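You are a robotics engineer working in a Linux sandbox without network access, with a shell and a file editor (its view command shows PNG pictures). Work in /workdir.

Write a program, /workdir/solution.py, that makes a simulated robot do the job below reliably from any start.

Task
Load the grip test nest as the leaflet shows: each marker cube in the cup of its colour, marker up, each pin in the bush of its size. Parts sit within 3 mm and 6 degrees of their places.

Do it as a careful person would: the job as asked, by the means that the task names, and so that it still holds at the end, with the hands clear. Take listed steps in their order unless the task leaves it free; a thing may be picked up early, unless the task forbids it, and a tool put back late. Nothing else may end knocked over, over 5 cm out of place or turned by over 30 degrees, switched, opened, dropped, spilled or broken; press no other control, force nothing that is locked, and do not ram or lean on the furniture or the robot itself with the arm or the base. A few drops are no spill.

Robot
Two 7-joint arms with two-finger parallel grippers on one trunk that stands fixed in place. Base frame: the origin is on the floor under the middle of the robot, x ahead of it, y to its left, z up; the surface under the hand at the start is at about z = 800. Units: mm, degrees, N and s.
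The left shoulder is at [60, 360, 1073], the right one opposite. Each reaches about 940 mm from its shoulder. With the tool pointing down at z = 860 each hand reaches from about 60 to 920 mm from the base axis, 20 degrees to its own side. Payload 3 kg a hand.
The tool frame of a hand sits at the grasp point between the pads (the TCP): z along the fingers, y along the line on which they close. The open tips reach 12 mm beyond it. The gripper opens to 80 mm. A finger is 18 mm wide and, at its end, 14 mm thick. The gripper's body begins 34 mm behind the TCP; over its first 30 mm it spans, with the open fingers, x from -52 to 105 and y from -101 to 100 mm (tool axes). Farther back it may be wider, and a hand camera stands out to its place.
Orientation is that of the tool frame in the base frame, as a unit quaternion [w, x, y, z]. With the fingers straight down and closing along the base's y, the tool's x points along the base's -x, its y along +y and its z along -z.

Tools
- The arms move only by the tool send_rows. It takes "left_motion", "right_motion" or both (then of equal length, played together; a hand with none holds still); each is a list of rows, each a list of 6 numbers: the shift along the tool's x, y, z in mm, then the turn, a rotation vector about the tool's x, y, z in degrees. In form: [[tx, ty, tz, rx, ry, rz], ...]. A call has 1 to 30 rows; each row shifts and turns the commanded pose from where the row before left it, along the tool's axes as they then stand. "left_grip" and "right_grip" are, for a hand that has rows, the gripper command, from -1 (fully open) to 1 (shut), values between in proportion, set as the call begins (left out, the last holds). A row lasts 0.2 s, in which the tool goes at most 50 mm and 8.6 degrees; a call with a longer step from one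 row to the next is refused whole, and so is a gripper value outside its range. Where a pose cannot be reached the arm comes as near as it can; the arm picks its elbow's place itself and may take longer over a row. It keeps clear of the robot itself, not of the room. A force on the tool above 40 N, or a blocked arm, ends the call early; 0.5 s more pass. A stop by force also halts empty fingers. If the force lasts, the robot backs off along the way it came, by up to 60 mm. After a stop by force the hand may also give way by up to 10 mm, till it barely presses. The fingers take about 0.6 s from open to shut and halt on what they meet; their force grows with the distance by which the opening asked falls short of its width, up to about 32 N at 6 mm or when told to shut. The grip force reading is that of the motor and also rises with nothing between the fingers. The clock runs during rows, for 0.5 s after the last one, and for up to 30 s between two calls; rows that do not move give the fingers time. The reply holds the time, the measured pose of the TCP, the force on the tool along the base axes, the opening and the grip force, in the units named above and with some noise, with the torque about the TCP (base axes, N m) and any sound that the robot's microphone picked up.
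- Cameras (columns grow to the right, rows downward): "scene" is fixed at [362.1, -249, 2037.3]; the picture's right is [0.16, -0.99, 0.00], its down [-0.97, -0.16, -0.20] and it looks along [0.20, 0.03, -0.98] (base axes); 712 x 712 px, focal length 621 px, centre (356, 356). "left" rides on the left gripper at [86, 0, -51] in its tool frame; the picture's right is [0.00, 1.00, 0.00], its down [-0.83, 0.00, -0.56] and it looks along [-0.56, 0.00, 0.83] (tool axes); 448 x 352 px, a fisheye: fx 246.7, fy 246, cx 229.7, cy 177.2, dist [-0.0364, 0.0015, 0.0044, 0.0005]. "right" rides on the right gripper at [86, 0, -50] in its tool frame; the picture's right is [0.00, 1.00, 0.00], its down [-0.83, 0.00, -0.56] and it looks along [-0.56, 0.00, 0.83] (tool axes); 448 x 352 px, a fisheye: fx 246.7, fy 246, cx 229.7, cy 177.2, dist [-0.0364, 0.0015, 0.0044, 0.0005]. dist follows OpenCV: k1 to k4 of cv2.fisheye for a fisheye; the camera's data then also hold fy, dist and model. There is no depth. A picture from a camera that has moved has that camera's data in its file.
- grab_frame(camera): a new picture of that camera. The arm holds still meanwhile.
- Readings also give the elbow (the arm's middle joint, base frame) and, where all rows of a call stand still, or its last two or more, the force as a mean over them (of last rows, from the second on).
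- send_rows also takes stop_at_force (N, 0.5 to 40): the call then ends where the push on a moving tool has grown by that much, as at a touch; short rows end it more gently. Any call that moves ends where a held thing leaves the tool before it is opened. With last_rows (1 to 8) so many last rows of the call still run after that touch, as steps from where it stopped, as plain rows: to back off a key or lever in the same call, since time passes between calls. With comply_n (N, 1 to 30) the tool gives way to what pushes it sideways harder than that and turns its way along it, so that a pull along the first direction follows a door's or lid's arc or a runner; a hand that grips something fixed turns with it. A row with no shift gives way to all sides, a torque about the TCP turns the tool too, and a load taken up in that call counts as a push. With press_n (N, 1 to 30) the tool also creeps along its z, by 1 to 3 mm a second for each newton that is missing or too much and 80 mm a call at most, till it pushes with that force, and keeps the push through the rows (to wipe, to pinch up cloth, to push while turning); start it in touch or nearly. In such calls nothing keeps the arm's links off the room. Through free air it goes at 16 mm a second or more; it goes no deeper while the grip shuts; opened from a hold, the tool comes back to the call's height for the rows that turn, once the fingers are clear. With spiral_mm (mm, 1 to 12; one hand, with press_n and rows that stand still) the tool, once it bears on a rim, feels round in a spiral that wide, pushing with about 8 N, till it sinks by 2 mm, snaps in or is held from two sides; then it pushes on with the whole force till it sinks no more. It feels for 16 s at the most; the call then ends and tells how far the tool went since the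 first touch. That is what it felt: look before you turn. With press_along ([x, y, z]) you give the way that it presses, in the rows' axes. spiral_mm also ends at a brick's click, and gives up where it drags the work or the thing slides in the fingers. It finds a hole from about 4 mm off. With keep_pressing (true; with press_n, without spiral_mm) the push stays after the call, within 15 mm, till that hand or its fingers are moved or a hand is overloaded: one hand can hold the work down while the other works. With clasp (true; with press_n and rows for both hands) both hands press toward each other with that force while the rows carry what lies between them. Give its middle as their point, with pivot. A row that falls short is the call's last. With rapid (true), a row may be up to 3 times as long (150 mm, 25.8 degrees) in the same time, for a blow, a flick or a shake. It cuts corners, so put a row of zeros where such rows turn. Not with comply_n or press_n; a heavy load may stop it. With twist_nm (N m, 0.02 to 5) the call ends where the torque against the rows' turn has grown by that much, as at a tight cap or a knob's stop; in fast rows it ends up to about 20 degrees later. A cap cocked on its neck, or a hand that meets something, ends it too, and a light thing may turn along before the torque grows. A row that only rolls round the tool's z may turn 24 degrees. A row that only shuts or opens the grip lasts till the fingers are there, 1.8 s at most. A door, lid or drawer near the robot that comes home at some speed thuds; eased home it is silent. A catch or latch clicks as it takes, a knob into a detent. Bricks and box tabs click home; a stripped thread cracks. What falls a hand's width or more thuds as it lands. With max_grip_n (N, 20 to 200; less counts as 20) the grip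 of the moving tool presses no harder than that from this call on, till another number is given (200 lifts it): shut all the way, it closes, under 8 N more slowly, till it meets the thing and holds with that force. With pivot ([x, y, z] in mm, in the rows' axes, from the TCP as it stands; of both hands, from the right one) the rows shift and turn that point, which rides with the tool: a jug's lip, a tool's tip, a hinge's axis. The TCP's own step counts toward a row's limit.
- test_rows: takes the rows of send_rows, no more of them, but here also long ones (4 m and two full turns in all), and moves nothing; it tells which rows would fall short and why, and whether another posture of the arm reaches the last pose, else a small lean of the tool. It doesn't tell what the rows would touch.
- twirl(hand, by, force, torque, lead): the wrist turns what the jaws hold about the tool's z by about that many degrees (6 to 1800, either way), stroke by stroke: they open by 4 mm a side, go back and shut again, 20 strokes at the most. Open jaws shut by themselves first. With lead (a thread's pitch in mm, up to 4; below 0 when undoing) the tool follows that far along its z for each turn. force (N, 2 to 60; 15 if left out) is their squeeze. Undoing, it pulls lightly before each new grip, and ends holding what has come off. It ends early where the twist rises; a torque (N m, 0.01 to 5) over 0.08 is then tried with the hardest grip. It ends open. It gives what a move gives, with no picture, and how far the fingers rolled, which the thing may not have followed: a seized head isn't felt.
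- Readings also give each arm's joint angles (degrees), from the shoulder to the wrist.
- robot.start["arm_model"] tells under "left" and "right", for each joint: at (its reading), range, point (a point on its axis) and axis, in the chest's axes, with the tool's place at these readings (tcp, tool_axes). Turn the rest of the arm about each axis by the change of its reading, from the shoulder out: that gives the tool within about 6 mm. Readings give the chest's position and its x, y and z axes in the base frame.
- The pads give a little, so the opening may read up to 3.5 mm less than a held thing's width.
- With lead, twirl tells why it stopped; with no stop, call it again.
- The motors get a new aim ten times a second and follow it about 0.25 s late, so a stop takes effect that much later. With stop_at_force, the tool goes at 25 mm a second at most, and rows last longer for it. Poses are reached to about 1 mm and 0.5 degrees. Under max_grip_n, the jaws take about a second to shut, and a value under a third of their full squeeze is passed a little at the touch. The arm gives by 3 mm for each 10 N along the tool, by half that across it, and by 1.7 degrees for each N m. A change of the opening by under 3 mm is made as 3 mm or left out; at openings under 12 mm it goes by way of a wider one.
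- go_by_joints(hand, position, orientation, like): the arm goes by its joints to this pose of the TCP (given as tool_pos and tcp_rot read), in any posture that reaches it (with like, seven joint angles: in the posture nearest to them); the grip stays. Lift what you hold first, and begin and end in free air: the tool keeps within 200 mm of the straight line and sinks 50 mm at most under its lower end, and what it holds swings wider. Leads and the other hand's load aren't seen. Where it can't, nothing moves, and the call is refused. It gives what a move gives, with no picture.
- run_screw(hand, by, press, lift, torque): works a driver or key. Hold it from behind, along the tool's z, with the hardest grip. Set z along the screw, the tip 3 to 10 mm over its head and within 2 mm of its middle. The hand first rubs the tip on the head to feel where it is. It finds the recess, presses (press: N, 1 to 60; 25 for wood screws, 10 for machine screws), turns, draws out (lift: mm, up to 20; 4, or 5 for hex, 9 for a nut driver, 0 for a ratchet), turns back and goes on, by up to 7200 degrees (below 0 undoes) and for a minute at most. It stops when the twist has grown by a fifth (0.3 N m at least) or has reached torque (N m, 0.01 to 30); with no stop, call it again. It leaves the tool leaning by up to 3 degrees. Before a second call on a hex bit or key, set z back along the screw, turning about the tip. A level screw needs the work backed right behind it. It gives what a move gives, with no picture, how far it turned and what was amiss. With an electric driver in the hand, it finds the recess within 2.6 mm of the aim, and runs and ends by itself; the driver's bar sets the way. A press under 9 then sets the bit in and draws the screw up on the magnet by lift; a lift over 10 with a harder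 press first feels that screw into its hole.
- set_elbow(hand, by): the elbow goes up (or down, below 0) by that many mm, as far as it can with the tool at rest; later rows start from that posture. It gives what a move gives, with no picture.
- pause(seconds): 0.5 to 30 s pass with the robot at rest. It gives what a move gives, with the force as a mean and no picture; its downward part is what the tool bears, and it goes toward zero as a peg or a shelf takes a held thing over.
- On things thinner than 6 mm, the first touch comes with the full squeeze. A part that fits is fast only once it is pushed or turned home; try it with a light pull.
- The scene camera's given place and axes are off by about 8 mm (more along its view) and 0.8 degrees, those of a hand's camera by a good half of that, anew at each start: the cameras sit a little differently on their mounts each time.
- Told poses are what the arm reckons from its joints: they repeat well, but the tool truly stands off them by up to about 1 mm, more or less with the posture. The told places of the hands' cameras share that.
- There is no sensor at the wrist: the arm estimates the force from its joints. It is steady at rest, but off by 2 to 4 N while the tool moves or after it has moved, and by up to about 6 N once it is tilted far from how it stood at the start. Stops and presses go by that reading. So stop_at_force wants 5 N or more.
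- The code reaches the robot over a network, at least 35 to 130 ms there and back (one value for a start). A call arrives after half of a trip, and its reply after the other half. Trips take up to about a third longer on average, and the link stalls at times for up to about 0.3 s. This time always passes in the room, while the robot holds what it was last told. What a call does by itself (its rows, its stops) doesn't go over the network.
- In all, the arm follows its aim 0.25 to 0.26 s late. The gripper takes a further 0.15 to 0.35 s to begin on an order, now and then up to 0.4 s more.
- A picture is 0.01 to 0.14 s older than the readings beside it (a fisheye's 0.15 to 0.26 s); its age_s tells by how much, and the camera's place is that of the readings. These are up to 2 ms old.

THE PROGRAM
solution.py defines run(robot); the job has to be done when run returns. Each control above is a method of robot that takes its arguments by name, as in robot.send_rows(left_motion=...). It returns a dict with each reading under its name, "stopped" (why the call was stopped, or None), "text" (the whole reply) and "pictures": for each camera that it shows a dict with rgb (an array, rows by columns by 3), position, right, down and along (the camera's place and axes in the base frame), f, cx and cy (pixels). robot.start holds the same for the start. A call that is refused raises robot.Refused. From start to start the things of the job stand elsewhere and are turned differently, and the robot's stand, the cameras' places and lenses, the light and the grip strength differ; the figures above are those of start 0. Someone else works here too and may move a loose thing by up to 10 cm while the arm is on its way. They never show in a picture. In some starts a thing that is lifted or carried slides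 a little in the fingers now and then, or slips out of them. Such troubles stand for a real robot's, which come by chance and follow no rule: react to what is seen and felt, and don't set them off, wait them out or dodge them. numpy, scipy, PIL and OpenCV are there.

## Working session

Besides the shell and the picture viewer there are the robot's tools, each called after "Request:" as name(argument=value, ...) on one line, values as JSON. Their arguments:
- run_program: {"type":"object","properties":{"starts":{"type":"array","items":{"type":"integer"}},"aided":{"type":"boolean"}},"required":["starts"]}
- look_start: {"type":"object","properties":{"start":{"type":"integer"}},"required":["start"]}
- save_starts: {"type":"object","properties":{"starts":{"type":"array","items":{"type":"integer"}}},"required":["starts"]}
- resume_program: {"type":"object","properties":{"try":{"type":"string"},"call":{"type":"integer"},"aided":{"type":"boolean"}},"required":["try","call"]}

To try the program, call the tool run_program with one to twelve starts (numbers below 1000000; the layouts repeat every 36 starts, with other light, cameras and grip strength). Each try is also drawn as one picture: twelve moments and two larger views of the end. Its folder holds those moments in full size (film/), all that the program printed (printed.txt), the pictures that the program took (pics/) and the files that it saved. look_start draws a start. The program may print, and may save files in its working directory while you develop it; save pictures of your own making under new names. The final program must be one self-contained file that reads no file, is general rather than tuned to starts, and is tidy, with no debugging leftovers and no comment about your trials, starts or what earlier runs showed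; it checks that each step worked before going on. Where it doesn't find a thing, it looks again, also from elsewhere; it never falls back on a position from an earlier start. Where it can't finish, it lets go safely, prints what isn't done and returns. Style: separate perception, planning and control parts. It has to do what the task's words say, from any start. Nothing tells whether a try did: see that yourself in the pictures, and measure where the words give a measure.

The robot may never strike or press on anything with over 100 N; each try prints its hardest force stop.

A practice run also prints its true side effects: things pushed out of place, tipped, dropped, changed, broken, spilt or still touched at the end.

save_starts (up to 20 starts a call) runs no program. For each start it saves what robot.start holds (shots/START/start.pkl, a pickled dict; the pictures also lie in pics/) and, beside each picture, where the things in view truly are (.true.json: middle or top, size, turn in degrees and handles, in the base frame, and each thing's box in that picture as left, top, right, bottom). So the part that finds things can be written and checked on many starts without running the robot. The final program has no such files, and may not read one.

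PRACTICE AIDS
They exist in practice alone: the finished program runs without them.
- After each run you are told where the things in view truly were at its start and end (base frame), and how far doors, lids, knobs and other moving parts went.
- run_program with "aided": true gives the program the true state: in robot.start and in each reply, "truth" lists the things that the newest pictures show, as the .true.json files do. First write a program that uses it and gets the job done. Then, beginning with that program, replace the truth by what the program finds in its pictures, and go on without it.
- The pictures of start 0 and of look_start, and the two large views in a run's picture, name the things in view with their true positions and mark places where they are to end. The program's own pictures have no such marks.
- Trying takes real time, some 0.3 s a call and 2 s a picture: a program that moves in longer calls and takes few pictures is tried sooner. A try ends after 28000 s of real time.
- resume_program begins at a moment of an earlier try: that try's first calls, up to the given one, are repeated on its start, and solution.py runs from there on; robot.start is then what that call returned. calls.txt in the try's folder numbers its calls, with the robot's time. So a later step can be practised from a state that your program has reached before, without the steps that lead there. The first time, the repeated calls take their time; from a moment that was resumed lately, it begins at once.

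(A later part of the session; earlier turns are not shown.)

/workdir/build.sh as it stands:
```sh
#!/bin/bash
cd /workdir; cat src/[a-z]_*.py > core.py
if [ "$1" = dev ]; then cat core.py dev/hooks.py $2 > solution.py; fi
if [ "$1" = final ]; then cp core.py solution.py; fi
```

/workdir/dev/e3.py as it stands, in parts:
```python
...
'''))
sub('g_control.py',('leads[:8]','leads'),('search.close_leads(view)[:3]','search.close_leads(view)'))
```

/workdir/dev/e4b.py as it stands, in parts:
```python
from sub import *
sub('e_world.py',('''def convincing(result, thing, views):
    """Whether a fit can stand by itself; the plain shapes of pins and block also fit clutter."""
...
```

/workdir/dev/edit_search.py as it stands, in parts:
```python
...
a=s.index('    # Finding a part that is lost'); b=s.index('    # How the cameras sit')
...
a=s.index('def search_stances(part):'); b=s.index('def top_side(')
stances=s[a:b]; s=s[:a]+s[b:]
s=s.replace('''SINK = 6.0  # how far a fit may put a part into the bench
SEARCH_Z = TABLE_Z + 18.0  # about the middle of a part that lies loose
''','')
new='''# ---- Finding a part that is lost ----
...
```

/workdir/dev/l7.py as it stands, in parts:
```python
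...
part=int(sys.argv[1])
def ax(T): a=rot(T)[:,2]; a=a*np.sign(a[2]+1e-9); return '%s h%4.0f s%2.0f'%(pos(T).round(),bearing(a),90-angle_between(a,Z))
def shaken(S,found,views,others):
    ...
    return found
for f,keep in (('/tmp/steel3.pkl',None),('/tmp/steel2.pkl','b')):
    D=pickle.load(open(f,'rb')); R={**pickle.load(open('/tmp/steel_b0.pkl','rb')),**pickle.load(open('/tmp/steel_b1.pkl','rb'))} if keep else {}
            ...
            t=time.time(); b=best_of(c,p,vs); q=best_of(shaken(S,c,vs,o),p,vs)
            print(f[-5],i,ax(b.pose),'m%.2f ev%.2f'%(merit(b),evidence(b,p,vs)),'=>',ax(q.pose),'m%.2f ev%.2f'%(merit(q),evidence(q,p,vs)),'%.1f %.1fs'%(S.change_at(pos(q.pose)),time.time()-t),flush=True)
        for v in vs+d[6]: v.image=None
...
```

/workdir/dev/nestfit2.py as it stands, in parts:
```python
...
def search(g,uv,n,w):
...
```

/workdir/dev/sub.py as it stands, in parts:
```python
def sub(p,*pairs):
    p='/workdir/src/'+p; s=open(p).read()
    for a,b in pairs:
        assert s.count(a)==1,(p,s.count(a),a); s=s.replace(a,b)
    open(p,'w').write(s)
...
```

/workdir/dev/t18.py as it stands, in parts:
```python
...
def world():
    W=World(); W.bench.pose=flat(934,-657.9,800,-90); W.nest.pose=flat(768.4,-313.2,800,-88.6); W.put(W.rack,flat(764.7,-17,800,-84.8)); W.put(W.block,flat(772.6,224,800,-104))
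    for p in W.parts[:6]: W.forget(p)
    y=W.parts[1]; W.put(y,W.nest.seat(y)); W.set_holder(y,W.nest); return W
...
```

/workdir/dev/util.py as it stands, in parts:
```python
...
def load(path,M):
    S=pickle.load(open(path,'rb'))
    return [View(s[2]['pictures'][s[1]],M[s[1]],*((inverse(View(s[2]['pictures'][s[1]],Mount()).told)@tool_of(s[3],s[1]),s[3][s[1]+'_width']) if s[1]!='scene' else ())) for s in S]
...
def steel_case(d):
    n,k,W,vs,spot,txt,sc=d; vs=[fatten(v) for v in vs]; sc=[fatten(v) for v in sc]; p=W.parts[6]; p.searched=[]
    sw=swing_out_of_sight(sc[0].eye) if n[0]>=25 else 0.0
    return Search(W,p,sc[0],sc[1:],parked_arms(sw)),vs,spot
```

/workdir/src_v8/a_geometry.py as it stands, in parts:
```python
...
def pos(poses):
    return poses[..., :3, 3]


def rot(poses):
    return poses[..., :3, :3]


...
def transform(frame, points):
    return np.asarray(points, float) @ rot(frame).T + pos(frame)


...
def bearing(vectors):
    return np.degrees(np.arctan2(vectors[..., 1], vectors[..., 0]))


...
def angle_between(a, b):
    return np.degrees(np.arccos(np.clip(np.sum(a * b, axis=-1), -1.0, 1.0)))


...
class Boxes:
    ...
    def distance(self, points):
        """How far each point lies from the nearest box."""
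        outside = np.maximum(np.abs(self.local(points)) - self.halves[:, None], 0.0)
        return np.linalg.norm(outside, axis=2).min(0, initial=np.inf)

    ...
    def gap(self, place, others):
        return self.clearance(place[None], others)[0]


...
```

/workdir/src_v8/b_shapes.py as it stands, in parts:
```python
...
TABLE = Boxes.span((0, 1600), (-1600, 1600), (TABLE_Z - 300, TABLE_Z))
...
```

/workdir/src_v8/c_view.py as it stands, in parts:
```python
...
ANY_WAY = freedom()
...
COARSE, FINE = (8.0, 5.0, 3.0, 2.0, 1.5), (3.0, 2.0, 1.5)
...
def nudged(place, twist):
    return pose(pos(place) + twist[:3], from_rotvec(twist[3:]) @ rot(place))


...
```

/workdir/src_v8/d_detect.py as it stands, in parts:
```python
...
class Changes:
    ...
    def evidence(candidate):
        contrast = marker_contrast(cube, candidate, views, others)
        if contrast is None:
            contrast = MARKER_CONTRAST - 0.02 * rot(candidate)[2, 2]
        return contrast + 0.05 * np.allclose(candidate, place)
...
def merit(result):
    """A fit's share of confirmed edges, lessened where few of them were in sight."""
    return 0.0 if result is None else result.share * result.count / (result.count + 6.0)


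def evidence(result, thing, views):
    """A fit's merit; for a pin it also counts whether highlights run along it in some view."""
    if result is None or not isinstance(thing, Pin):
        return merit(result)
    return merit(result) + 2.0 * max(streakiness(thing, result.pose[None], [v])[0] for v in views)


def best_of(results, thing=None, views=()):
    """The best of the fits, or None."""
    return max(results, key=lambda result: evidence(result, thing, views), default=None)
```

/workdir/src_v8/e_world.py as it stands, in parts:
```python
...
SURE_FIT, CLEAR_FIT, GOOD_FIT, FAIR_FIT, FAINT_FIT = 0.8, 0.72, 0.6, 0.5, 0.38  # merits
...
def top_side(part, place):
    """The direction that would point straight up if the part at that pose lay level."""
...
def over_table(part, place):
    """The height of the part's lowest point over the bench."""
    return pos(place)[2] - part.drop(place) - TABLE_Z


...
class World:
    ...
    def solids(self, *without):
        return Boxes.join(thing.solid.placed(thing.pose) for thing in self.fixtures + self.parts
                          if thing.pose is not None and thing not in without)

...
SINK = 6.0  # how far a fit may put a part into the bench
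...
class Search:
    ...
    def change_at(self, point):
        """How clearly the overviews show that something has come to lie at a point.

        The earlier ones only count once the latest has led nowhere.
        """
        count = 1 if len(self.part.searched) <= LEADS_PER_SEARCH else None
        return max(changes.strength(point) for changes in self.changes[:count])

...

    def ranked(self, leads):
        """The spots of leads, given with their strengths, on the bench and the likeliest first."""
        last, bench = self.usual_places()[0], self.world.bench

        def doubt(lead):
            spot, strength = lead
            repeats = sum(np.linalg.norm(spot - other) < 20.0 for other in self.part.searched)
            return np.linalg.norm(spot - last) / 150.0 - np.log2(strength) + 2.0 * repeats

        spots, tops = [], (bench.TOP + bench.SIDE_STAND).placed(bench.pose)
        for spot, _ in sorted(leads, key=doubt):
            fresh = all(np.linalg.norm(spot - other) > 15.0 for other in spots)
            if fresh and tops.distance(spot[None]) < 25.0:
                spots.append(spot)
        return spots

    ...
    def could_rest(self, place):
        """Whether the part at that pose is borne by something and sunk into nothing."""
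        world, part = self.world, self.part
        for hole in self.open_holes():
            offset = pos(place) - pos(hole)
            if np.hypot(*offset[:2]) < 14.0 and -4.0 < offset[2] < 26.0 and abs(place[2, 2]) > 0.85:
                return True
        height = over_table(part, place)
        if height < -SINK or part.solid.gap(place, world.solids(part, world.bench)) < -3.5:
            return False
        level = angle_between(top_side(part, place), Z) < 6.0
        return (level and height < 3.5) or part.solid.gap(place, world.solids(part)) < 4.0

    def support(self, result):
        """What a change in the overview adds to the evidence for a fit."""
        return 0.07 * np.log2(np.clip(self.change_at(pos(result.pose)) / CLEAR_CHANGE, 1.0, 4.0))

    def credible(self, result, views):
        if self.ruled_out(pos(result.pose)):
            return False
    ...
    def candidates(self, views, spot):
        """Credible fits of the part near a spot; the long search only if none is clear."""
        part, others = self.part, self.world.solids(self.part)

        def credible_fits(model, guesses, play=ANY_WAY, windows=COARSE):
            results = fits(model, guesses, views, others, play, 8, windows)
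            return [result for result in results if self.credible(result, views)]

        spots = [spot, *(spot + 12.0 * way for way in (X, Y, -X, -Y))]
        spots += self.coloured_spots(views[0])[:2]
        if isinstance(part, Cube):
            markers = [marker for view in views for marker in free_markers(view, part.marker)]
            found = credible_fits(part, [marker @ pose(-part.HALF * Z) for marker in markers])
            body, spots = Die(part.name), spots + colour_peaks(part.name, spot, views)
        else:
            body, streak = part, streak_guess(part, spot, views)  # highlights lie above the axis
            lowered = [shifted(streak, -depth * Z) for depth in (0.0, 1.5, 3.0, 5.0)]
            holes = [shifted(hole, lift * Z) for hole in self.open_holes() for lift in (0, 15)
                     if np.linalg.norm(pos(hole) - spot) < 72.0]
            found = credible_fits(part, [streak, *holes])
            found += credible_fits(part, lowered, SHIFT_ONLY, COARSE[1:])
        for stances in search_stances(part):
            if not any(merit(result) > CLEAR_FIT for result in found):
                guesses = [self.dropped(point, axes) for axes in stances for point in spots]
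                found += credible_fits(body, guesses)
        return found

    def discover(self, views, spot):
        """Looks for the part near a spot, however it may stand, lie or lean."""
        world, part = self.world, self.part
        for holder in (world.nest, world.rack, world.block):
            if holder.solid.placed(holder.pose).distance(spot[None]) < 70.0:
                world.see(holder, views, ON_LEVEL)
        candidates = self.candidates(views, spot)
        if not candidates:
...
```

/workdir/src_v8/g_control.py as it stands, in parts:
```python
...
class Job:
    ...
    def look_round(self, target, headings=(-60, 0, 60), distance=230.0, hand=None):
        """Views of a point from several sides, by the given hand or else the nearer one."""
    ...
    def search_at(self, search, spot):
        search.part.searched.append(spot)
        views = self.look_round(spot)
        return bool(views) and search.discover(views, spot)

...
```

```bash
cd /workdir/dev; export OMP_NUM_THREADS=1 OPENBLAS_NUM_THREADS=1
cat > e.py <<'E'
from sub import *
sub('e_world.py',
('''        height = over_table(part, place)
        if height < -SINK or part.solid.gap(place, world.solids(part, world.bench)) < -3.5:
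            return False
        level = angle_between(top_side(part, place), Z) < 6.0
        return (level and height < 3.5) or part.solid.gap(place, world.solids(part)) < 4.0
''','''        height = over_table(part, place)
        if height < -SINK or part.solid.gap(place, world.solids(part, world.bench)) < -3.5:
            return False
        if height < 3.5 and angle_between(top_side(part, place), Z) < 6.0:
            return True
        if isinstance(part, Pin) and abs(place[2, 2]) < 0.8:  # both halves need something beneath
            axis = transform(place, np.linspace(-part.HALF, part.HALF, 26)[:, None] * Z)
            gaps = (TABLE + world.solids(part)).distance(axis - 3.0 * Z) - part.radius
            if gaps.reshape(2, -1).min(1).max() > 1.0:
                return False
        return part.solid.gap(place, world.solids(part)) < 4.0
'''),
('''                found += credible_fits(body, guesses)
        return found
''','''                found += credible_fits(body, guesses)
        rng = np.random.default_rng(len(part.searched))
        for scale in (4.0, 3.0, 2.0):  # a fit may have caught on the edges of something else
            if not any(merit(result) > CLEAR_FIT for result in found):
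                leaders = sorted(found, key=lambda result: -evidence(result, part, views))[:4]
                shaken = [nudged(result.pose, rng.normal(0.0, scale, 6) * (1, 1, 1, 2.5, 2.5, 2.5))
                          for result in leaders for _ in range(16)]
                found += credible_fits(body, shaken, ANY_WAY, COARSE[1:])
        return found
'''))
E
python e.py; cd ..; ./build.sh none; cd dev
cat > steel_run3.py <<'E'
from util import *
part=int(sys.argv[1]); only=[int(a) for a in sys.argv[2:]]
def ax(T): a=rot(T)[:,2]; a=a*np.sign(a[2]+1e-9); return '%s h%4.0f s%2.0f'%(pos(T).round(),bearing(a),90-angle_between(a,Z))
for f,off in (('/tmp/steel3.pkl',100),('/tmp/steel2.pkl',0)):
    D=pickle.load(open(f,'rb'))
    for i,d in enumerate(D,off):
        if i%2!=part or (only and i not in only): continue
        S,vs,spot=steel_case(d); p=S.part; b=best_of(S.candidates(vs,spot),p,vs)
        if b: print(i,ax(b.pose),'m%.2f ev%.2f'%(merit(b),evidence(b,p,vs)),'%.1f'%S.change_at(pos(b.pose)),flush=True)
        for v in vs+d[6]: v.image=None
    del D
E
(timeout 570 python steel_run3.py 0 > /tmp/o0 & timeout 570 python steel_run3.py 1 > /tmp/o1; wait); sort -k1,1n /tmp/o0 /tmp/o1
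```

```text
0 [ 719. -529.  829.] h 167 s90 m0.92 ev0.91 3.8
1 [840. 244. 836.] h-158 s86 m0.72 ev0.72 4.5
2 [670. 163. 837.] h 113 s88 m0.76 ev0.74 6.3
3 [671. 164. 836.] h-127 s88 m0.79 ev0.75 6.5
4 [587.  33. 825.] h  42 s13 m0.75 ev0.96 37.2
6 [813. 268. 839.] h 101 s13 m0.70 ev0.70 6.4
9 [ 620. -161.  838.] h-100 s90 m0.78 ev0.77 21.3
10 [501. -68. 806.] h -73 s 2 m0.77 ev1.04 31.4
12 [660. 196. 807.] h-135 s 2 m0.79 ev0.93 33.0
13 [717. 195. 809.] h  34 s 3 m0.71 ev0.89 28.5
14 [704. 330. 806.] h  96 s 1 m0.66 ev0.82 19.7
16 [700. 327. 813.] h -90 s 8 m0.61 ev0.79 19.8
17 [702. 329. 805.] h -83 s 6 m0.63 ev0.77 19.4
18 [702. 329. 805.] h  92 s 3 m0.64 ev0.77 19.3
20 [711.  51. 820.] h 117 s18 m0.74 ev0.90 17.6
21 [561. -65. 830.] h-130 s90 m0.93 ev0.87 15.9
22 [738.  97. 805.] h 113 s 3 m0.66 ev0.92 24.5
23 [337. -36. 829.] h -23 s90 m0.88 ev0.85 21.0
24 [795. -49. 804.] h  36 s 2 m0.56 ev0.77 16.5
25 [633.  12. 828.] h 164 s 1 m0.79 ev0.97 28.4
26 [779.  79. 835.] h -14 s87 m0.73 ev0.71 3.2
27 [ 646. -307.  814.] h-114 s 0 m0.70 ev1.01 20.9
38 [ 605. -517.  808.] h  43 s 1 m0.80 ev0.96 16.2
57 [ 631. -444.  835.] h-115 s59 m0.57 ev0.59 6.8
59 [ 659. -437.  816.] h-175 s 3 m0.66 ev0.94 6.5
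60 [ 659. -437.  816.] h-175 s 3 m0.73 ev1.01 6.6
62 [525.  78. 804.] h  64 s 5 m0.71 ev0.80 9.4
63 [653. -47. 838.] h  63 s90 m0.80 ev0.77 14.4
64 [868. 142. 803.] h  83 s 2 m0.70 ev0.79 11.4
66 [889.  81. 849.] h -97 s13 m0.61 ev0.74 3.3
67 [867. 143. 805.] h-104 s 8 m0.70 ev0.79 11.1
72 [871. 141. 806.] h  82 s 0 m0.66 ev0.79 12.7
73 [872. 141. 806.] h  82 s 1 m0.59 ev0.74 13.1
100 [511.  63. 823.] h  97 s20 m0.78 ev0.87 14.7
101 [507.  61. 823.] h 108 s20 m0.74 ev0.87 15.1
107 [793. 266. 836.] h 137 s87 m0.68 ev0.67 4.0
108 [679. 102. 824.] h -51 s10 m0.61 ev0.81 20.9
109 [ 622. -114.  828.] h  77 s 0 m0.81 ev1.04 10.0
```

```bash
cd /workdir/dev; cat > e.py <<'E'
from sub import *
sub('e_world.py',
('''    def ranked(self, leads):''','''    def repeats(self, spot):
        """How often the part has been sought at a spot."""
        return sum(np.linalg.norm(spot - other) < 20.0 for other in self.part.searched)

    def ranked(self, leads):'''),
('''            repeats = sum(np.linalg.norm(spot - other) < 20.0 for other in self.part.searched)
            return np.linalg.norm(spot - last) / 150.0 - np.log2(strength) + 2.0 * repeats
''','''            wear = 2.0 * np.sqrt(self.repeats(spot))
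            return np.linalg.norm(spot - last) / 150.0 - np.log2(strength) + wear
'''))
sub('g_control.py',
('''        search.part.searched.append(spot)
        views = self.look_round(spot)
''','''        """Looks round a spot, from other sides than the last time."""
        views = self.look_round(spot, np.add((-60, 0, 60), (0, 30, -30)[search.repeats(spot) % 3]))
        search.part.searched.append(spot)
'''))
E
python e.py; sed -n 278,400p ../runs/029_start15/log.txt | cut -c1-200
```

```text
PLAN copper right cost 53.6 open 65 2.6s
#180 300s l 18 [321.2, 619.9, 1120.1] [29.8 -0.4  0.1] w 80.0 F [0.9, -0.2, 2.0] q [ 13 -52 -45 142 -34  82  17]   
#181 301s l 0 [320.6, 619.9, 1120.0] [29.8 -0.  -0.1] w 80.0 F [0.1, -1.3, 1.5] q [-19 -37 -22 144 -14  72  -2] ['hand', 'position', 'orientation', 'like']  
#183 306s r 21 [629.2, 65.5, 916.1] [19.3  0.5 -0.1] w 64.4 F [-1.5, -1.3, -2.1] q [ 25  39  14  86 -11  57  23] ['right_grip']  
#184 pic right
   sight copper 1 [626.2   63.18 811.97] y-161.1 t90.0 m0.89 n55 d [-0.48  1.11  1.53 -0.06 -0.02 -0.36] 0.0s
#185 308s r 5 [633.5, 64.6, 873.3] [18.9 -0.3 -0.3] w 64.4 F [-0.4, -0.7, -1.1] q [ 26  43  14  86 -11  52  24]   
#186 312s r 18 [632.6, 64.8, 817.2] [18.9 -0.3 -0.3] w 64.4 F [-1.0, -0.2, 0.9] q [ 26  48  12  86 -12  47  24] ['stop_at_force']  
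#187 314s r 6 [632.7, 64.8, 817.3] [18.9 -0.3 -0.3] w 59.6 F [-1.0, 0.1, 0.8] q [ 26  48  12  86 -12  47  24] ['right_grip']  
#188 316s r 5 [632.8, 64.3, 853.5] [18.9 -0.3 -0.3] w 59.6 F [-0.3, -0.2, -3.2] q [ 26  44  13  87 -12  50  24]   
PLACE copper seat=False cost 26.5 [ 740.  -440.   810.5] y160.0 t90.0
#190 321s r 22 [745.9, -441.4, 916.5] [-19.7  -0.2   0.2] w 59.6 F [-0.9, -0.6, -1.4] q [-6 34 -1 93  1 53 13]   
#191 pic right
   held copper [7.73 1.27 6.68] d [ 1.12  1.27  0.01  0.11 -0.   -0.11] m0.64 n40 0.8s
#192 327s r 21 [747.9, -443.7, 826.1] [-20.2  -0.1  -0.2] w 59.6 F [0.2, -0.3, -1.2] q [-6 43 -1 92  1 44 12] ['stop_at_force']  
#193 329s r 19 [748.1, -443.8, 817.4] [-20.2  -0.1  -0.2] w 59.6 F [0.0, -0.4, -0.6] q [-6 44 -1 92  1 44 12] ['stop_at_force'] stopped in row 9 (right hand): the force on the tool changed 
#194 331s r 4 [747.2, -443.7, 817.3] [-20.2  -0.1  -0.2] w 71.6 F [0.2, -0.5, -0.5] q [-6 44 -1 92  1 44 12] ['right_grip']  
#195 333s r 7 [747.4, -443.7, 882.2] [-20.2  -0.1  -0.2] w 71.6 F [-1.8, -0.2, -2.3] q [-6 37 -1 93  1 50 12]   
PLAN copper right cost 17.5 open 33 0.2s
#197 337s r 16 [744.9, -427.3, 921.2] [-110.3  -22.     0. ] w 32.8 F [0.2, 0.2, -1.2] q [ 20  41 -27  86  -4  64 110] ['right_grip']  
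#198 pic right
   sight copper 1 [ 740.06 -442.25  809.93] y159.9 t89.8 m0.82 n59 d [ 0.06 -2.25 -0.57  0.15 -0.05 -0.14] 0.1s
#199 338s r 5 [745.0, -428.9, 875.0] [-110.2  -21.9   -0. ] w 32.8 F [-1.0, 0.0, 0.4] q [ 19  45 -26  86  -3  59 111]   
#200 343s r 18 [744.3, -429.7, 819.9] [-110.2  -22.     0.1] w 32.8 F [-1.0, -1.5, 1.0] q [ 18  50 -25  86  -2  55 112] ['stop_at_force']  
#201 345s r 6 [744.4, -429.7, 820.0] [-109.9  -22.     0.1] w 20.4 F [-0.5, -1.5, 0.6] q [ 18  50 -25  86  -2  54 112] ['right_grip']  
#202 346s r 5 [744.2, -429.8, 856.4] [-109.9  -22.     0.1] w 20.4 F [-1.1, 0.7, -2.6] q [ 19  46 -26  87  -3  57 111]   
PLACE copper seat=False cost 12.4 [ 740. -440.  830.] y111.4 t0.0
#204 351s r 19 [731.5, -443.7, 977.0] [-160.3   68.1    0.4] w 20.4 F [0.4, -0.9, -3.1] q [-14  20   4 117 124  34  37]   
#205 pic right
   held copper [-8.55  1.47 14.2 ] d [0.21 1.47 0.52 0.1  0.   0.24] m0.61 n30 1.0s
#206 358s r 28 [729.7, -441.3, 850.9] [-159.    68.1   -1.3] w 20.4 F [1.6, -0.9, -3.0] q [-14  34   3 114 135  42  22] ['stop_at_force']  
#207 360s r 18 [730.3, -441.5, 841.8] [-159.    68.2   -1.4] w 20.4 F [1.0, -0.8, -2.1] q [-14  36   3 114 136  43  21] ['stop_at_force'] stopped in row 8 (right hand): the force on the tool changed 
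#208 362s r 4 [729.4, -441.2, 841.6] [-158.9   68.2   -1.4] w 33.2 F [0.9, -0.3, -1.9] q [-14  35   3 114 136  43  21] ['right_grip']  
#209 364s r 7 [729.6, -441.1, 906.4] [-158.9   68.2   -1.4] w 33.2 F [0.3, -0.1, -1.4] q [-14  27   3 116 132  38  26]   
PLAN copper right cost 0.0 open 33 0.2s
#211 370s r 27 [739.9, -439.8, 920.3] [-8.5  0.4 -0.1] w 33.2 F [-0.3, -0.2, -1.1] q [-4 33 -3 94  2 53  0] ['right_grip']  
#212 pic right
   sight copper 1 [ 739.41 -436.65  830.95] y111.4 t0.2 m0.90 n63 d [-0.59  3.35  0.95  0.04  0.16  0.  ] 0.0s
#213 372s r 4 [739.6, -437.1, 899.0] [-8.6 -0.2 -0.1] w 33.2 F [-0.2, 0.3, -0.2] q [-4 34 -3 95  2 50  1]   
#214 376s r 18 [739.7, -437.4, 844.3] [-8.6 -0.2 -0.1] w 33.2 F [-1.1, 0.7, -0.3] q [-4 40 -3 95  3 45  0] ['stop_at_force']  
#215 378s r 6 [739.8, -437.5, 844.4] [-8.6 -0.2 -0.1] w 20.8 F [-1.0, 0.5, -0.3] q [-4 40 -3 95  3 45  0] ['right_grip']  
#216 380s r 5 [739.4, -436.9, 880.1] [-8.6 -0.2 -0.1] w 20.8 F [-1.5, -0.2, -3.4] q [-4 36 -3 95  3 48  1]   
PLACE copper seat=True cost 0.0 [ 719.59 -165.98  837.66] y139.5 t0.1
#218 383s r 14 [720.3, -165.4, 940.9] [19.2 -0.4 -0.1] w 20.8 F [0.2, -0.8, -2.5] q [11 32  6 93 -4 55 -1]   
#219 pic right
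   held copper [ 1.    1.07 14.3 ] d [ 0.54  1.07  0.    0.11 -0.   -0.  ] m0.62 n39 0.9s
   sight nest 1 [ 641.23 -254.73  799.96] y-70.3 t0.0 m0.91 n141 d [-1.85  2.08  0.18  0.05 -0.02  0.21] 0.1s
#220 388s r 15 [718.7, -165.1, 882.4] [19.9 -0.2  0.2] w 20.8 F [-0.3, -0.2, -2.9] q [12 37  6 94 -5 49 -1] ['stop_at_force']  
#221 pic right
   held copper [ 1.38  1.1  14.31] d [ 0.38  0.02  0.   -0.08 -0.    0.  ] m0.60 n38 0.8s
   sight nest 1 [ 641.04 -254.6   799.93] y-70.4 t0.0 m0.80 n106 d [-0.2   0.14 -0.03 -0.    0.   -0.11] 0.1s
#222 390s r 3 [719.1, -164.0, 880.8] [19.9 -0.2  0.2] w 20.8 F [-0.7, -0.6, -2.9] q [12 37  6 94 -5 49 -1]   
#223 392s r 19 [719.2, -164.2, 873.3] [20.  -0.1  0.2] w 20.8 F [-1.0, 0.0, -1.5] q [12 38  6 94 -5 48 -1] ['stop_at_force'] stopped in row 6 (right hand): the force on the tool changed 
#224 395s r 15 [718.9, -164.3, 872.5] [20.  -0.1  0.2] w 20.8 F [-5.6, -1.5, 8.0] q [12 38  6 94 -5 48  0] ['press_n', 'press_along']  
#225 397s r 5 [719.2, -164.2, 893.7] [19.9 -0.2  0.2] w 20.8 F [-0.4, -0.2, -3.8] q [12 36  6 94 -5 50 -1]   
SETBACK it did not come to rest at the height of its place
PLACE copper seat=True cost 0.2 [ 717.37 -163.66  837.93] y109.6 t0.0
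#227 399s r 9 [718.8, -165.1, 940.9] [-10.2   0.1   0.4] w 20.8 F [-1.1, 0.7, -3.4] q [16 32  1 93 -1 56 27]   
#228 pic right
   held copper [ 0.99  1.09 14.31] d [-0.39 -0.    0.   -0.05 -0.    0.  ] m0.67 n41 0.9s
   sight nest 1 [ 641.88 -254.75  799.96] y-70.3 t0.0 m0.92 n155 d [ 0.84 -0.15  0.03  0.   -0.    0.1 ] 0.1s
#229 404s r 15 [718.1, -165.1, 882.5] [-10.7   0.1  -0.2] w 20.8 F [-1.2, -0.5, -0.9] q [15 36  1 94 -1 49 28] ['stop_at_force']  
#230 pic right
   held copper [ 1.53  1.11 14.31] d [ 0.54  0.02  0.   -0.05 -0.    0.  ] m0.54 n34 0.8s
   sight nest 1 [ 641.49 -254.66  799.94] y-70.2 t0.0 m0.87 n126 d [-0.39  0.08 -0.02 -0.    0.    0.01] 0.1s
#231 406s r 3 [719.3, -165.1, 881.4] [-10.7   0.   -0.2] w 20.8 F [-1.6, -0.4, -1.3] q [15 37  1 94 -1 49 27]   
#232 408s r 20 [719.2, -165.2, 872.7] [-10.7   0.1  -0.2] w 20.8 F [-1.7, -0.1, 1.0] q [15 38  1 94 -1 48 27] ['stop_at_force'] stopped in row 8 (right hand): the force on the tool changed 
#233 412s r 15 [718.9, -165.1, 872.3] [-10.7   0.1  -0.2] w 20.8 F [-4.8, -0.9, 8.2] q [15 38  1 94 -1 48 27] ['press_n', 'press_along']  
#234 413s r 5 [719.4, -165.2, 895.0] [-10.7   0.   -0.2] w 20.8 F [-0.9, -0.6, -2.8] q [15 36  1 94 -1 50 27]   
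SETBACK it did not come to rest at the height of its place
PLACE copper seat=False cost 10.2 [ 740. -440.  830.] y140.1 t0.0
#236 417s r 14 [741.9, -440.5, 942.5] [19.8 -0.3  0.1] w 20.8 F [0.3, 0.8, -2.0] q [ -8  31   1  93  -1  55 -26]   
#237 pic right
   held copper [ 1.1   1.27 14.32] d [-0.43  0.16  0.    0.47  0.   -0.  ] m0.68 n42 0.9s
#238 422s r 21 [740.7, -440.7, 853.3] [20.3 -0.5 -0.4] w 20.8 F [-0.2, -1.3, -2.1] q [ -8  39   1  95   0  46 -27] ['stop_at_force']  
#239 425s r 19 [741.6, -440.4, 844.9] [20.3 -0.6 -0.2] w 20.8 F [0.3, -0.4, 0.8] q [ -8  40   1  95   0  45 -27] ['stop_at_force'] stopped in row 8 (right hand): the force on the tool changed 
#240 426s r 4 [741.6, -440.4, 845.0] [20.3 -0.6 -0.2] w 32.8 F [0.4, -0.5, 0.1] q [ -8  40   1  95   0  45 -27] ['right_grip']  
#241 428s r 7 [741.7, -440.2, 909.4] [20.3 -0.2 -0.5] w 32.8 F [-1.0, 0.7, -1.9] q [ -8  34   2  94   0  52 -27]   
PLAN copper right cost 0.3 open 33 0.3s
#243 430s r 7 [740.5, -440.1, 920.3] [-9.8 -0.1  0.2] w 32.8 F [-0.1, -0.5, -1.8] q [-3 33 -4 94  2 53  2] ['right_grip']  
#244 pic right
   sight copper 1 [ 741.15 -439.7   830.93] y140.1 t0.2 m0.89 n62 d [ 1.15  0.3   0.93 -0.07  0.15  0.  ] 0.0s
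#245 432s r 4 [740.4, -440.1, 899.1] [-9.8 -0.   0.2] w 32.8 F [-1.2, -0.9, -0.7] q [-3 35 -4 95  3 51  2]   
#246 436s r 18 [740.7, -440.0, 844.8] [-9.8 -0.   0.2] w 32.8 F [-0.6, 0.1, 0.3] q [-4 40 -4 95  3 45  1] ['stop_at_force']  
#247 438s r 6 [740.7, -439.8, 845.1] [-10.1  -0.1  -0.1] w 20.8 F [-0.9, 0.0, -0.9] q [-4 40 -4 95  3 45  1] ['right_grip']  
#248 440s r 5 [740.9, -440.1, 880.6] [-10.1  -0.1  -0.1] w 20.8 F [-0.7, 0.1, -3.4] q [-4 36 -4 95  3 49  2]   
PLACE copper seat=True cost 0.2 [ 717.64 -163.57  837.94] y-160.2 t0.0
#250 444s r 15 [716.9, -163.9, 941.9] [50.1  0.1 -0. ] w 20.8 F [-1.4, -0.2, -2.6] q [  8  32  11  93  -7  56 -30]   
#251 pic right
   held copper [-0.33  1.24 14.8 ] d [ 0.06  1.24 -0.    0.03  0.   -0.  ] m0.67 n41 0.8s
   sight nest 1 [ 641.34 -255.75  799.97] y-69.7 t0.0 m0.87 n121 d [-0.15 -1.09  0.03  0.   -0.    0.51] 0.1s
#252 448s r 15 [717.4, -164.2, 883.5] [50.1  0.1 -0. ] w 20.8 F [-0.6, -0.3, -1.9] q [  8  37  10  94  -8  50 -29] ['stop_at_force']  
#253 pic right
   held copper [ 0.13  1.37 14.8 ] d [ 0.46  0.14  0.    0.38  0.   -0.  ] m0.66 n40 0.9s
   sight nest 1 [ 640.62 -254.65  799.96] y-70.3 t0.0 m0.72 n92 d [-0.72  1.1  -0.01 -0.    0.   -0.55] 0.6s
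#254 451s r 3 [718.5, -164.4, 881.9] [50.1  0.1 -0. ] w 20.8 F [-1.0, -0.3, -1.5] q [  8  37  10  94  -8  50 -29]   
#255 452s r 3 [717.8, -164.3, 880.5] [50.1  0.1 -0. ] w 20.8 F [-0.6, 0.2, -1.3] q [  8  37  10  94  -8  49 -29]   
#256 454s r 19 [717.4, -164.9, 872.9] [50.1  0.1 -0. ] w 20.8 F [-1.5, -0.5, -0.4] q [  8  38  10  94  -8  49 -29] ['stop_at_force'] stopped in row 7 (right hand): the force on the tool changed 
#257 458s r 15 [718.5, -164.6, 853.0] [50.1  0.  -0. ] w 20.8 F [-3.1, -3.3, 8.3] q [  8  40  10  94  -8  47 -28] ['press_n', 'press_along']  
#258 460s r 4 [718.5, -164.7, 853.2] [50.1 -0.  -0.1] w 32.8 F [-1.1, -1.3, 0.0] q [  8  40  10  94  -8  47 -29] ['right_grip']  
#259 462s r 7 [717.7, -164.9, 912.7] [50.1 -0.  -0.1] w 32.8 F [-0.1, -0.7, -1.4] q [  8  34  10  94  -7  53 -29]   
#260 pic right
   sight nest 1 [ 641.56 -254.16  799.97] y-70.5 t0.0 m0.89 n101 d [ 0.94  0.49  0.01  0.   -0.   -0.18] 0.1s
   sight copper 1 [ 718.07 -163.65  838.  ] y-160.5 t0.0 m0.83 n40 d [-0.01 -0.28  0.03  0.   -0.    0.  ] 0.1s
   CHECK copper [0.28 0.  ]
#262 466s r 13 [319.4, -101.5, 1119.8] [60.1  0.1 -0.1] w 32.8 F [-0.1, -1.7, -1.2] q [ 21 -37  20 144  13  72 -27]   
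#263 468s r 0 [320.3, -99.7, 1119.8] [59.9  0.  -0. ] w 32.8 F [0.8, -0.3, -0.1] q [ 72 -37 -22 144 -14  72  -2] ['hand', 'position', 'orientation', 'like']  
#264 pic scene
   sight bench 1 [ 831.93 -607.32  800.  ] y-90.2 t0.0 m0.92 n72 d [ 0.22  0.41 -0.    0.   -0.    0.24] 0.0s
   sight nest 1 [ 642.88 -257.42  800.  ] y-70.2 t0.0 m0.88 n161 d [ 1.32 -3.26  0.03 -0.   -0.    0.24] 0.1s
   sight rack 1 [529.63  57.03 800.  ] y-79.6 t0.0 m0.88 n185 d [ 0.55 -1.72  0.04 -0.    0.    0.11] 0.1s
   sight pin block 1 [817.24 301.96 800.  ] y-121.7 t0.0 m0.87 n164 d [ 0.15 -4.92  0.28 -0.24  0.1   0.17] 0.1s
PLAN steel left cost 10.7 open 25 0.3s
#266 472s r 15 [320.8, -620.3, 1120.1] [-29.8   0.   -0.1] w 32.8 F [-0.7, -0.2, -0.7] q [ 20 -57 -49 141 -39  86  21]   
#267 474s r 0 [320.4, -619.9, 1120.2] [-29.9  -0.1   0.2] w 32.8 F [0.8, -1.9, -1.1] q [-19 -37 -22 144 -14  72  -2] ['hand', 'position', 'orientation', 'like']  
#269 478s l 17 [816.8, 308.0, 920.2] [73.3  0.2  0. ] w 24.8 F [-0.4, -0.1, 2.6] q [ 5 48 -2 68  1 64 76] ['left_grip']  
#270 pic left
   sight pin block 1 [816.03 305.11 802.83] y-121.3 t0.3 m0.72 n104 d [-1.05 -1.76  3.11 -0.49  0.22  0.59] 0.1s
   sight steel 1 [816.19 305.83 835.9 ] y-121.3 t0.0 m0.57 n28 d [ 0.08  0.56 -2.92  0.27 -0.14 -0.  ] 0.0s
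#271 480s l 4 [816.3, 305.6, 904.7] [73.4  0.1 -0.1] w 24.8 F [1.4, 0.1, 3.4] q [ 5 49 -2 69  2 62 77]   
#272 484s l 18 [816.5, 305.9, 850.7] [73.4  0.2  0. ] w 24.8 F [0.7, 0.5, 5.2] q [ 5 53 -2 69  2 57 77] ['stop_at_force']  
#273 486s l 6 [816.5, 306.0, 850.7] [73.7  0.2  0. ] w 12.4 F [0.0, 0.2, 3.4] q [ 5 53 -2 69  2 57 77] ['left_grip']  
#274 487s l 5 [816.6, 305.7, 886.4] [73.7  0.1 -0.1] w 12.4 F [2.0, -0.4, 0.0] q [ 5 50 -2 69  2 60 77]   
```

```bash
cd /workdir/runs; for d in 01[5-9]_* 02*_* 03*_*; do if [ -f $d/printed.txt ]; then grep -H "come to rest" $d/printed.txt | sort | uniq -c; fi; done; echo; cat 0{15,16,17,18,19,20,21,22,23,24,25,26,27,28,29,30}_*/printed.txt 2>/dev/null | sed -e 's/^[a-z]*: //' | cut -c1-70 | sort | uniq -c | sort -rn | head -30; ls | tr '\n' ' '; grep -l spiral */calls.txt | head
```

```text
      2 018_start21/printed.txt:red: it did not come to rest at the height of its place
      1 020_start14/printed.txt:blue: it did not come to rest at the height of its place
      1 020_start14/printed.txt:green: it did not come to rest at the height of its place
      1 020_start3/printed.txt:blue: it did not come to rest at the height of its place
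      1 020_start3/printed.txt:green: it did not come to rest at the height of its place
      2 020_start3/printed.txt:orange: it did not come to rest at the height of its place
      1 021_start17/printed.txt:brass: it did not come to rest at the height of its place
     23 021_start26/printed.txt:copper: it did not come to rest at the height of its place
      1 023_start12/printed.txt:orange: it did not come to rest at the height of its place
      2 023_start25/printed.txt:green: it did not come to rest at the height of its place
      1 028_start18/printed.txt:brass: it did not come to rest at the height of its place
      2 029_start15/printed.txt:copper: it did not come to rest at the height of its place

    131 it slipped out of the fingers
     38 it did not come to rest at the height of its place
     30 All parts are in the nest.
     20 the fingers did not close on it squarely
     13 it was not found
      9 the fingers met something on the way down
      8 
      7 RuntimeError: too long
      7     return getattr(self.robot, control)(**arguments)
      7            ~~~~~~~^^^^^^^^^^^^^^^^^^^^^
      6 the way is out of the right arm's reach
      6 no hand can take it where it lies
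      6     ~~~~~~~~~^^^^^^
      6                             ^^^^^^^^^^^^^^^^^^^^^^^^^^^^^^
      5     ~~~~~~~~~~~~~~~~~~~~~~^^^^^^^^^^^^^^^^^^^^^^^^^^^^^^^^^^^
      5     views = self.look_round(spot)
      5     self.arms[hand].travel(vantage, self.world, opening=80.0)
      4     ~~~~~~~~~~~~~^^
      4     ~~~~^^^^^^
      4     step(part)
      4     self.load_all()
      4     self.find(part)
      4     return _travel(self, goal, world, opening, onward)
      4     if len(s.calls) > 1300: raise RuntimeError('too long')
      3     stopped = self.send(rows, opening, **options)
      3     return "fall short" not in self.call("test_rows", **{f"{self.hand}
      3     reply = self.call("send_rows", **options)
      3     if self.reaches([*path, *onward]):
      3        ~~~~~~~~~~~~^^^^^^^^^^^^^^^^^^
      3            ~~~~~~~~~~~~~~^^^^^^^^^^^^
003_start10 004_start0 005_start30 006_start0 007_start16 007_start30 007_start31 007_start5 008_start30 008_start5 009_start101 009_start102 009_start103 009_start104 009_start105 009_start106 010_start104 010_start105 010_start107 010_start108 011_start13 011_start2 011_start9 012_start109 013_start13 013_start2 013_start21 014_start110 014_start111 014_start112 015_start0 016_start0 016_start10 017_start2 017_start21 017_start7 018_start21 019_start21 020_start14 020_start22 020_start3 021_start17 021_start26 021_start4 022_start17 022_start4 022_start8 023_start1 023_start12 023_start25 024_start113 024_start114 025_start113 025_start24 025_start25 026_start18 026_start19 026_start3 027_start115 027_start116 027_start117 028_start11 028_start18 028_start19 028_start6 029_start15 029_start20 029_start6 030_start118 030_start119 
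```

```bash
cd /workdir; ./build.sh none; awk 'length>100' core.py; cd dev; cat t_disc.py; cat summary.py; for d in ../runs/02[0-9]_*; do echo -n "$(basename $d):$(grep -c 'DISCOVER \(copper\|brass\).* True' $d/log.txt 2>/dev/null) "; done
```

```text
"""replays the discover calls of a recorded run"""
from util import *
import time
def replay(n,want,limit):
    V,M=load_rec(n); L=loglines(n); W=World(); P={p.name:p for p in W.parts}; T={t.name:t for t in W.fixtures+W.parts}; pics=[]; done=0; scenes=[]; before={}
    for l in L:
        m=re.match(r'#(\d+) pic (\w+)',l)
        if m:
            pics.append(int(m.group(1)))
            if m.group(2)=='scene': scenes.append(pics[-1])
        if 'calib scene' in l: first=scenes[-1]
        m=re.match(r'PLAN (\w+)',l)
        if m and m.group(1) not in before: before[m.group(1)]=cur=scenes[-1]
        m=re.match(r'\s+sight (.+?) \d \[(.*?)\] y(\S+) t(\S+)',l)
        if m and T[m.group(1)] in W.fixtures and (V[pics[-1]].cam!='scene' or T[m.group(1)].pose is None or pics[-1]<30): W.put(T[m.group(1)],flat(*nums(m.group(2))[:2],800,float(m.group(3))))
        m=re.match(r'\s+CHECK (\w+) \[',l)
        if m: P[m.group(1)].pose=W.nest.seat(P[m.group(1)]); W.set_holder(P[m.group(1)],W.nest)
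        m=re.match(r'PLACE (\w+)',l)
        if m: W.forget(P[m.group(1)])
        m=re.match(r'\s+DISCOVER (\w+) \[(.*?)\] (\d) (.*)',l)
        if m:
            p=P[m.group(1)]; W.forget(p)
            if want(p.name,m.group(4)) and done<limit:
                done+=1; t=time.time(); vs=[V[k] for k in pics[-int(m.group(3)):]]
                S=Search(W,p,V[scenes[-1]],[V[cur],V[first]],parked_arms(0.)); r=S.discover(vs,nums(m.group(2)))
                old=nums(m.group(4))[:3]; flag='' if (r and len(old)==3 and np.linalg.norm(old-pos(p.pose))<4) or (not r and m.group(4).startswith('False')) else '   <<<<'
                print(n,p.name,re.sub(r'\s+',' ',m.group(4))[:52],'=>',r and '%s t%.0f m%.2f'%(pos(p.pose).round(),angle_between(rot(p.pose)[:,2],Z),merit(fit(p,p.pose,vs,W.solids(p),ON_LEVEL*.001,(1.5,)))),'%.0fs'%(time.time()-t),flag,flush=True); W.forget(p)
if __name__=='__main__':
    for a in sys.argv[1:]: replay(tuple(map(int,a.split(','))),lambda p,r:p!='steel',8)
import sys,re,glob,numpy as np
def arr(s): return np.array(s.split(),float)
for d in sorted(glob.glob('/workdir/runs/%s_*'%sys.argv[1])):
    L=open(d+'/log.txt').read().split('\n'); cam=None; last=None; out=[]; sc={}; F=0; cal=False
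    for i,l in enumerate(L):
        m=re.match(r'#(\d+) pic (\w+)',l)
        if m: cam=m.group(2); n=m.group(1)
        cal|='calib scene' in l
        m=re.match(r'\s+sight (nest|rack|pin block) \d \[(.*?)\] y(\S+)',l)
        if m:
            p=np.r_[arr(m.group(2))[:2],float(m.group(3))]
            if cam=='scene' and cal: sc.setdefault(m.group(1),[]).append(p)
            if m.group(1)=='nest' and cam=='right' and cal:
                if last is not None and (np.hypot(*(p-last)[:2])>2.8 or abs(p[2]-last[2])>1.4): out.append('#%s %s'%(n,(p-last).round(1)))
                last=p
        m=re.search(r' F \[(.*?)\]',l)
        if m: F=max(F,np.linalg.norm(arr(m.group(1).replace(',',' '))))
    print(d[-12:],'maxF %.0f'%F,'press',sum("'press_n'" in l for l in L),'spirals',sum('spiral_mm' in l for l in L),'nest',out,'| scene d',{k[:5]:(v[-1]-v[0]).round().tolist() for k,v in sc.items()})
    for l in L:
        if 'held' in l and ' d [' in l and np.abs(arr(l.split(' d [')[1].split(']')[0])).max()>3.5: print('     ',re.sub(r'\s+',' ',l))
    if len(sys.argv)>2:
        for l in L:
            if re.search('INJECT|DISCOVER|SETBACK|Traceback|PLAN.*(none|seat=False)|lost',l): print('   ',re.sub(r'\s+',' ',l)[:150])
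020_start14:0 020_start22:0 020_start3:0 021_start17:0 021_start26:1 021_start4:4 022_start17:1 022_start4:0 022_start8:0 023_start1:1 023_start12:6 023_start25:1 024_start113: 024_start114: 025_start113:0 025_start24:0 025_start25:0 026_start18:0 026_start19:1 026_start3:1 027_start115: 027_start116: 027_start117: 028_start11:0 028_start18:1 028_start19:1 028_start6:0 029_start15:1 029_start20:2 029_start6:1 
```

```bash
cd /workdir/dev; export OMP_NUM_THREADS=1 OPENBLAS_NUM_THREADS=1; (timeout 550 python t_disc.py 21,4 22,17 23,1 26,19 28,18 29,20 > /tmp/o0 2>&1 & timeout 550 python t_disc.py 23,12 23,25 26,3 28,19 29,6 > /tmp/o1 2>&1; wait); cat /tmp/o0 /tmp/o1 | cut -c1-150
```

```text
(21, 4) blue True [ 621.23 -392.89 818.99] y145.0 t90.0 m0.83 Non => [ 621. -393.  819.] t90 m0.83 1s 
(21, 4) yellow True [376.84 112.98 819. ] y66.5 t179.9 m0.95 None 2 => [377. 113. 819.] t180 m0.95 3s 
(21, 4) yellow True [429.72 188.32 818.84] y67.1 t180.0 m0.96 None  => [430. 188. 819.] t180 m0.96 3s 
(21, 4) red True [447.98 -75.09 819.18] y167.6 t180.0 m0.95 None => [448. -75. 819.] t180 m0.95 3s 
(21, 4) green True [ 696.16 -101.32 818.41] y42.0 t179.9 m0.95 Non => [ 696. -101.  818.] t180 m0.94 3s 
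(21, 4) orange True [712.31 -37.93 818.89] y-179.5 t90.1 m0.94 None => [712. -38. 819.] t90 m0.94 1s 
(21, 4) copper True [620.07 19.52 827.7 ] y-19.8 t68.0 m0.94 None 1 => [620.  20. 828.] t112 m0.93 2s 
(21, 4) copper False None 12.9s => False 12s 
(22, 17) blue True [ 638.35 -645.88 818.55] y-7.7 t90.0 m0.83 None => [ 638. -646.  818.] t90 m0.81 0s 
(22, 17) yellow True [643.52 -73.68 819.06] y6.6 t179.9 m0.95 None 3 => [643. -74. 819.] t180 m0.95 2s 
(22, 17) yellow True [ 657.55 -266.65 845.14] y-136.7 t0.1 m0.85 Non => [ 658. -267.  845.] t0 m0.85 0s 
(22, 17) red True [ 421.23 -277.85 818.48] y45.8 t179.9 m0.94 Non => [ 421. -278.  818.] t180 m0.94 2s 
(22, 17) green True [ 714.56 -119.3 818.62] y70.5 t90.1 m0.95 None  => [ 715. -119.  819.] t90 m0.95 0s 
(22, 17) orange True [ 556.92 -213.68 818.67] y41.6 t179.8 m0.96 Non => [ 557. -214.  819.] t180 m0.96 2s 
(22, 17) orange True [ 679.71 -100.59 818.99] y-170.6 t90.1 m0.97 No => [ 680. -101.  819.] t90 m0.97 1s 
(22, 17) brass True [777.58 121.04 836. ] y-170.5 t0.1 m0.86 pin bl => [778. 121. 836.] t0 m0.88 8s 
(23, 1) red True [794.24 1.56 819.22] y-99.4 t0.1 m0.91 None 0.9 => [794.   2. 819.] t0 m0.91 1s 
(23, 1) red True [837.01 80.95 819.28] y-98.6 t0.2 m0.98 None 1. => [837.  81. 819.] t0 m0.98 2s 
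(23, 1) green True [ 672.27 -450.6 827.26] y-94.5 t0.2 m0.97 None  => [ 672. -451.  827.] t0 m0.97 1s 
(23, 1) green True [ 672.39 -450.57 826.95] y-94.5 t0.2 m0.97 None => [ 672. -451.  827.] t0 m0.97 1s 
(23, 1) green True [ 557.5 -242.39 818.93] y-86.1 t89.9 m0.89 None => [ 558. -242.  819.] t90 m0.90 1s 
(23, 1) orange True [ 784.33 -449.68 838.05] y-5.2 t143.5 m0.94 Non => [ 784. -450.  838.] t144 m0.94 12s 
(23, 1) orange True [ 519.44 -559.53 818.55] y-100.2 t90.0 m0.94 No => [ 519. -560.  819.] t90 m0.94 1s 
(23, 1) brass True [ 780.58 -541.92 830.58] y0.0 t0.2 m0.91 None 4 => [ 781. -542.  831.] t0 m0.90 3s 
(26, 19) brass True [907.28 380.59 808.49] y13.2 t90.0 m0.94 None 4 => [907. 381. 808.] t90 m0.93 3s 
(28, 18) brass True [ 763.12 -340.44 814.77] y158.2 t103.1 m0.93 No => [ 763. -340.  815.] t103 m0.93 3s 
(29, 20) brass True [906.32 -69.21 808.66] y13.2 t90.0 m0.94 None 1 => [906. -69. 809.] t90 m0.93 1s 
(29, 20) brass True [906.24 -69.06 808.31] y13.6 t90.2 m0.95 None 1 => [906. -69. 808.] t90 m0.96 1s 
(23, 12) blue True [ 663.49 -664.77 819.21] y-79.3 t0.1 m0.86 None => [ 663. -665.  819.] t0 m0.86 1s 
(23, 12) red True [604.25 10.95 833.25] y-90.2 t62.1 m0.90 None 0 => [604.  11. 833.] t62 m0.90 1s 
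(23, 12) orange True [ 623.95 -321.81 827.35] y-89.7 t0.1 m0.97 None => [ 624. -322.  827.] t0 m0.97 1s 
(23, 12) blue True [ 631.67 -297.49 826.3 ] y94.1 t180.0 m0.77 Non => [ 632. -297.  826.] t180 m0.77 3s 
(23, 12) yellow True [ 796.97 -377.29 818.88] y64.8 t180.0 m0.92 Non => [ 797. -377.  819.] t180 m0.92 3s 
(23, 12) red True [ 648.43 -448.16 851.31] y-106.1 t22.7 m0.94 No => [ 648. -448.  851.] t23 m0.95 1s 
(23, 12) green True [ 561.49 -293.68 838.26] y-90.1 t29.6 m0.92 Non => [ 561. -294.  838.] t30 m0.92 4s 
(23, 12) copper True [ 588.09 -542.7 810.2 ] y142.6 t89.9 m0.93 None => [ 588. -543.  810.] t90 m0.94 5s 
(23, 25) green True [ 656.21 -431.46 827.26] y-121.9 t0.1 m0.85 Non => [ 656. -431.  827.] t0 m0.85 1s 
(23, 25) orange True [552.11 -37.21 819.03] y-107.8 t0.2 m0.98 None  => [552. -37. 819.] t0 m0.98 1s 
(23, 25) copper True [ 691.75 -267.27 809.99] y148.4 t90.1 m0.93 Non => [ 692. -267.  810.] t90 m0.93 1s 
(23, 25) brass False None 13.3s => False 9s 
(23, 25) brass False None 16.6s => False 12s 
(23, 25) brass False None 13.4s => False 12s 
(23, 25) brass False None 11.1s => False 13s 
(23, 25) brass False None 13.2s => False 9s 
(26, 3) brass True [683.19 338.43 808.42] y-112.6 t90.0 m0.94 None => [683. 338. 808.] t90 m0.89 2s 
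(28, 19) brass True [680.03 297.15 815.72] y99.4 t106.7 m0.90 None  => [680. 297. 816.] t73 m0.91 2s 
(29, 6) orange True [541.28 -59.16 819.42] y-111.0 t0.1 m0.98 None  => [541. -59. 819.] t0 m0.98 1s 
(29, 6) copper True [761.44 37.99 851.95] y-0.0 t0.1 m0.88 None 4.2 => [761.  38. 852.] t0 m0.87 3s 
```

```bash
cd /workdir; ./build.sh dev
```

```text
(no output)
```

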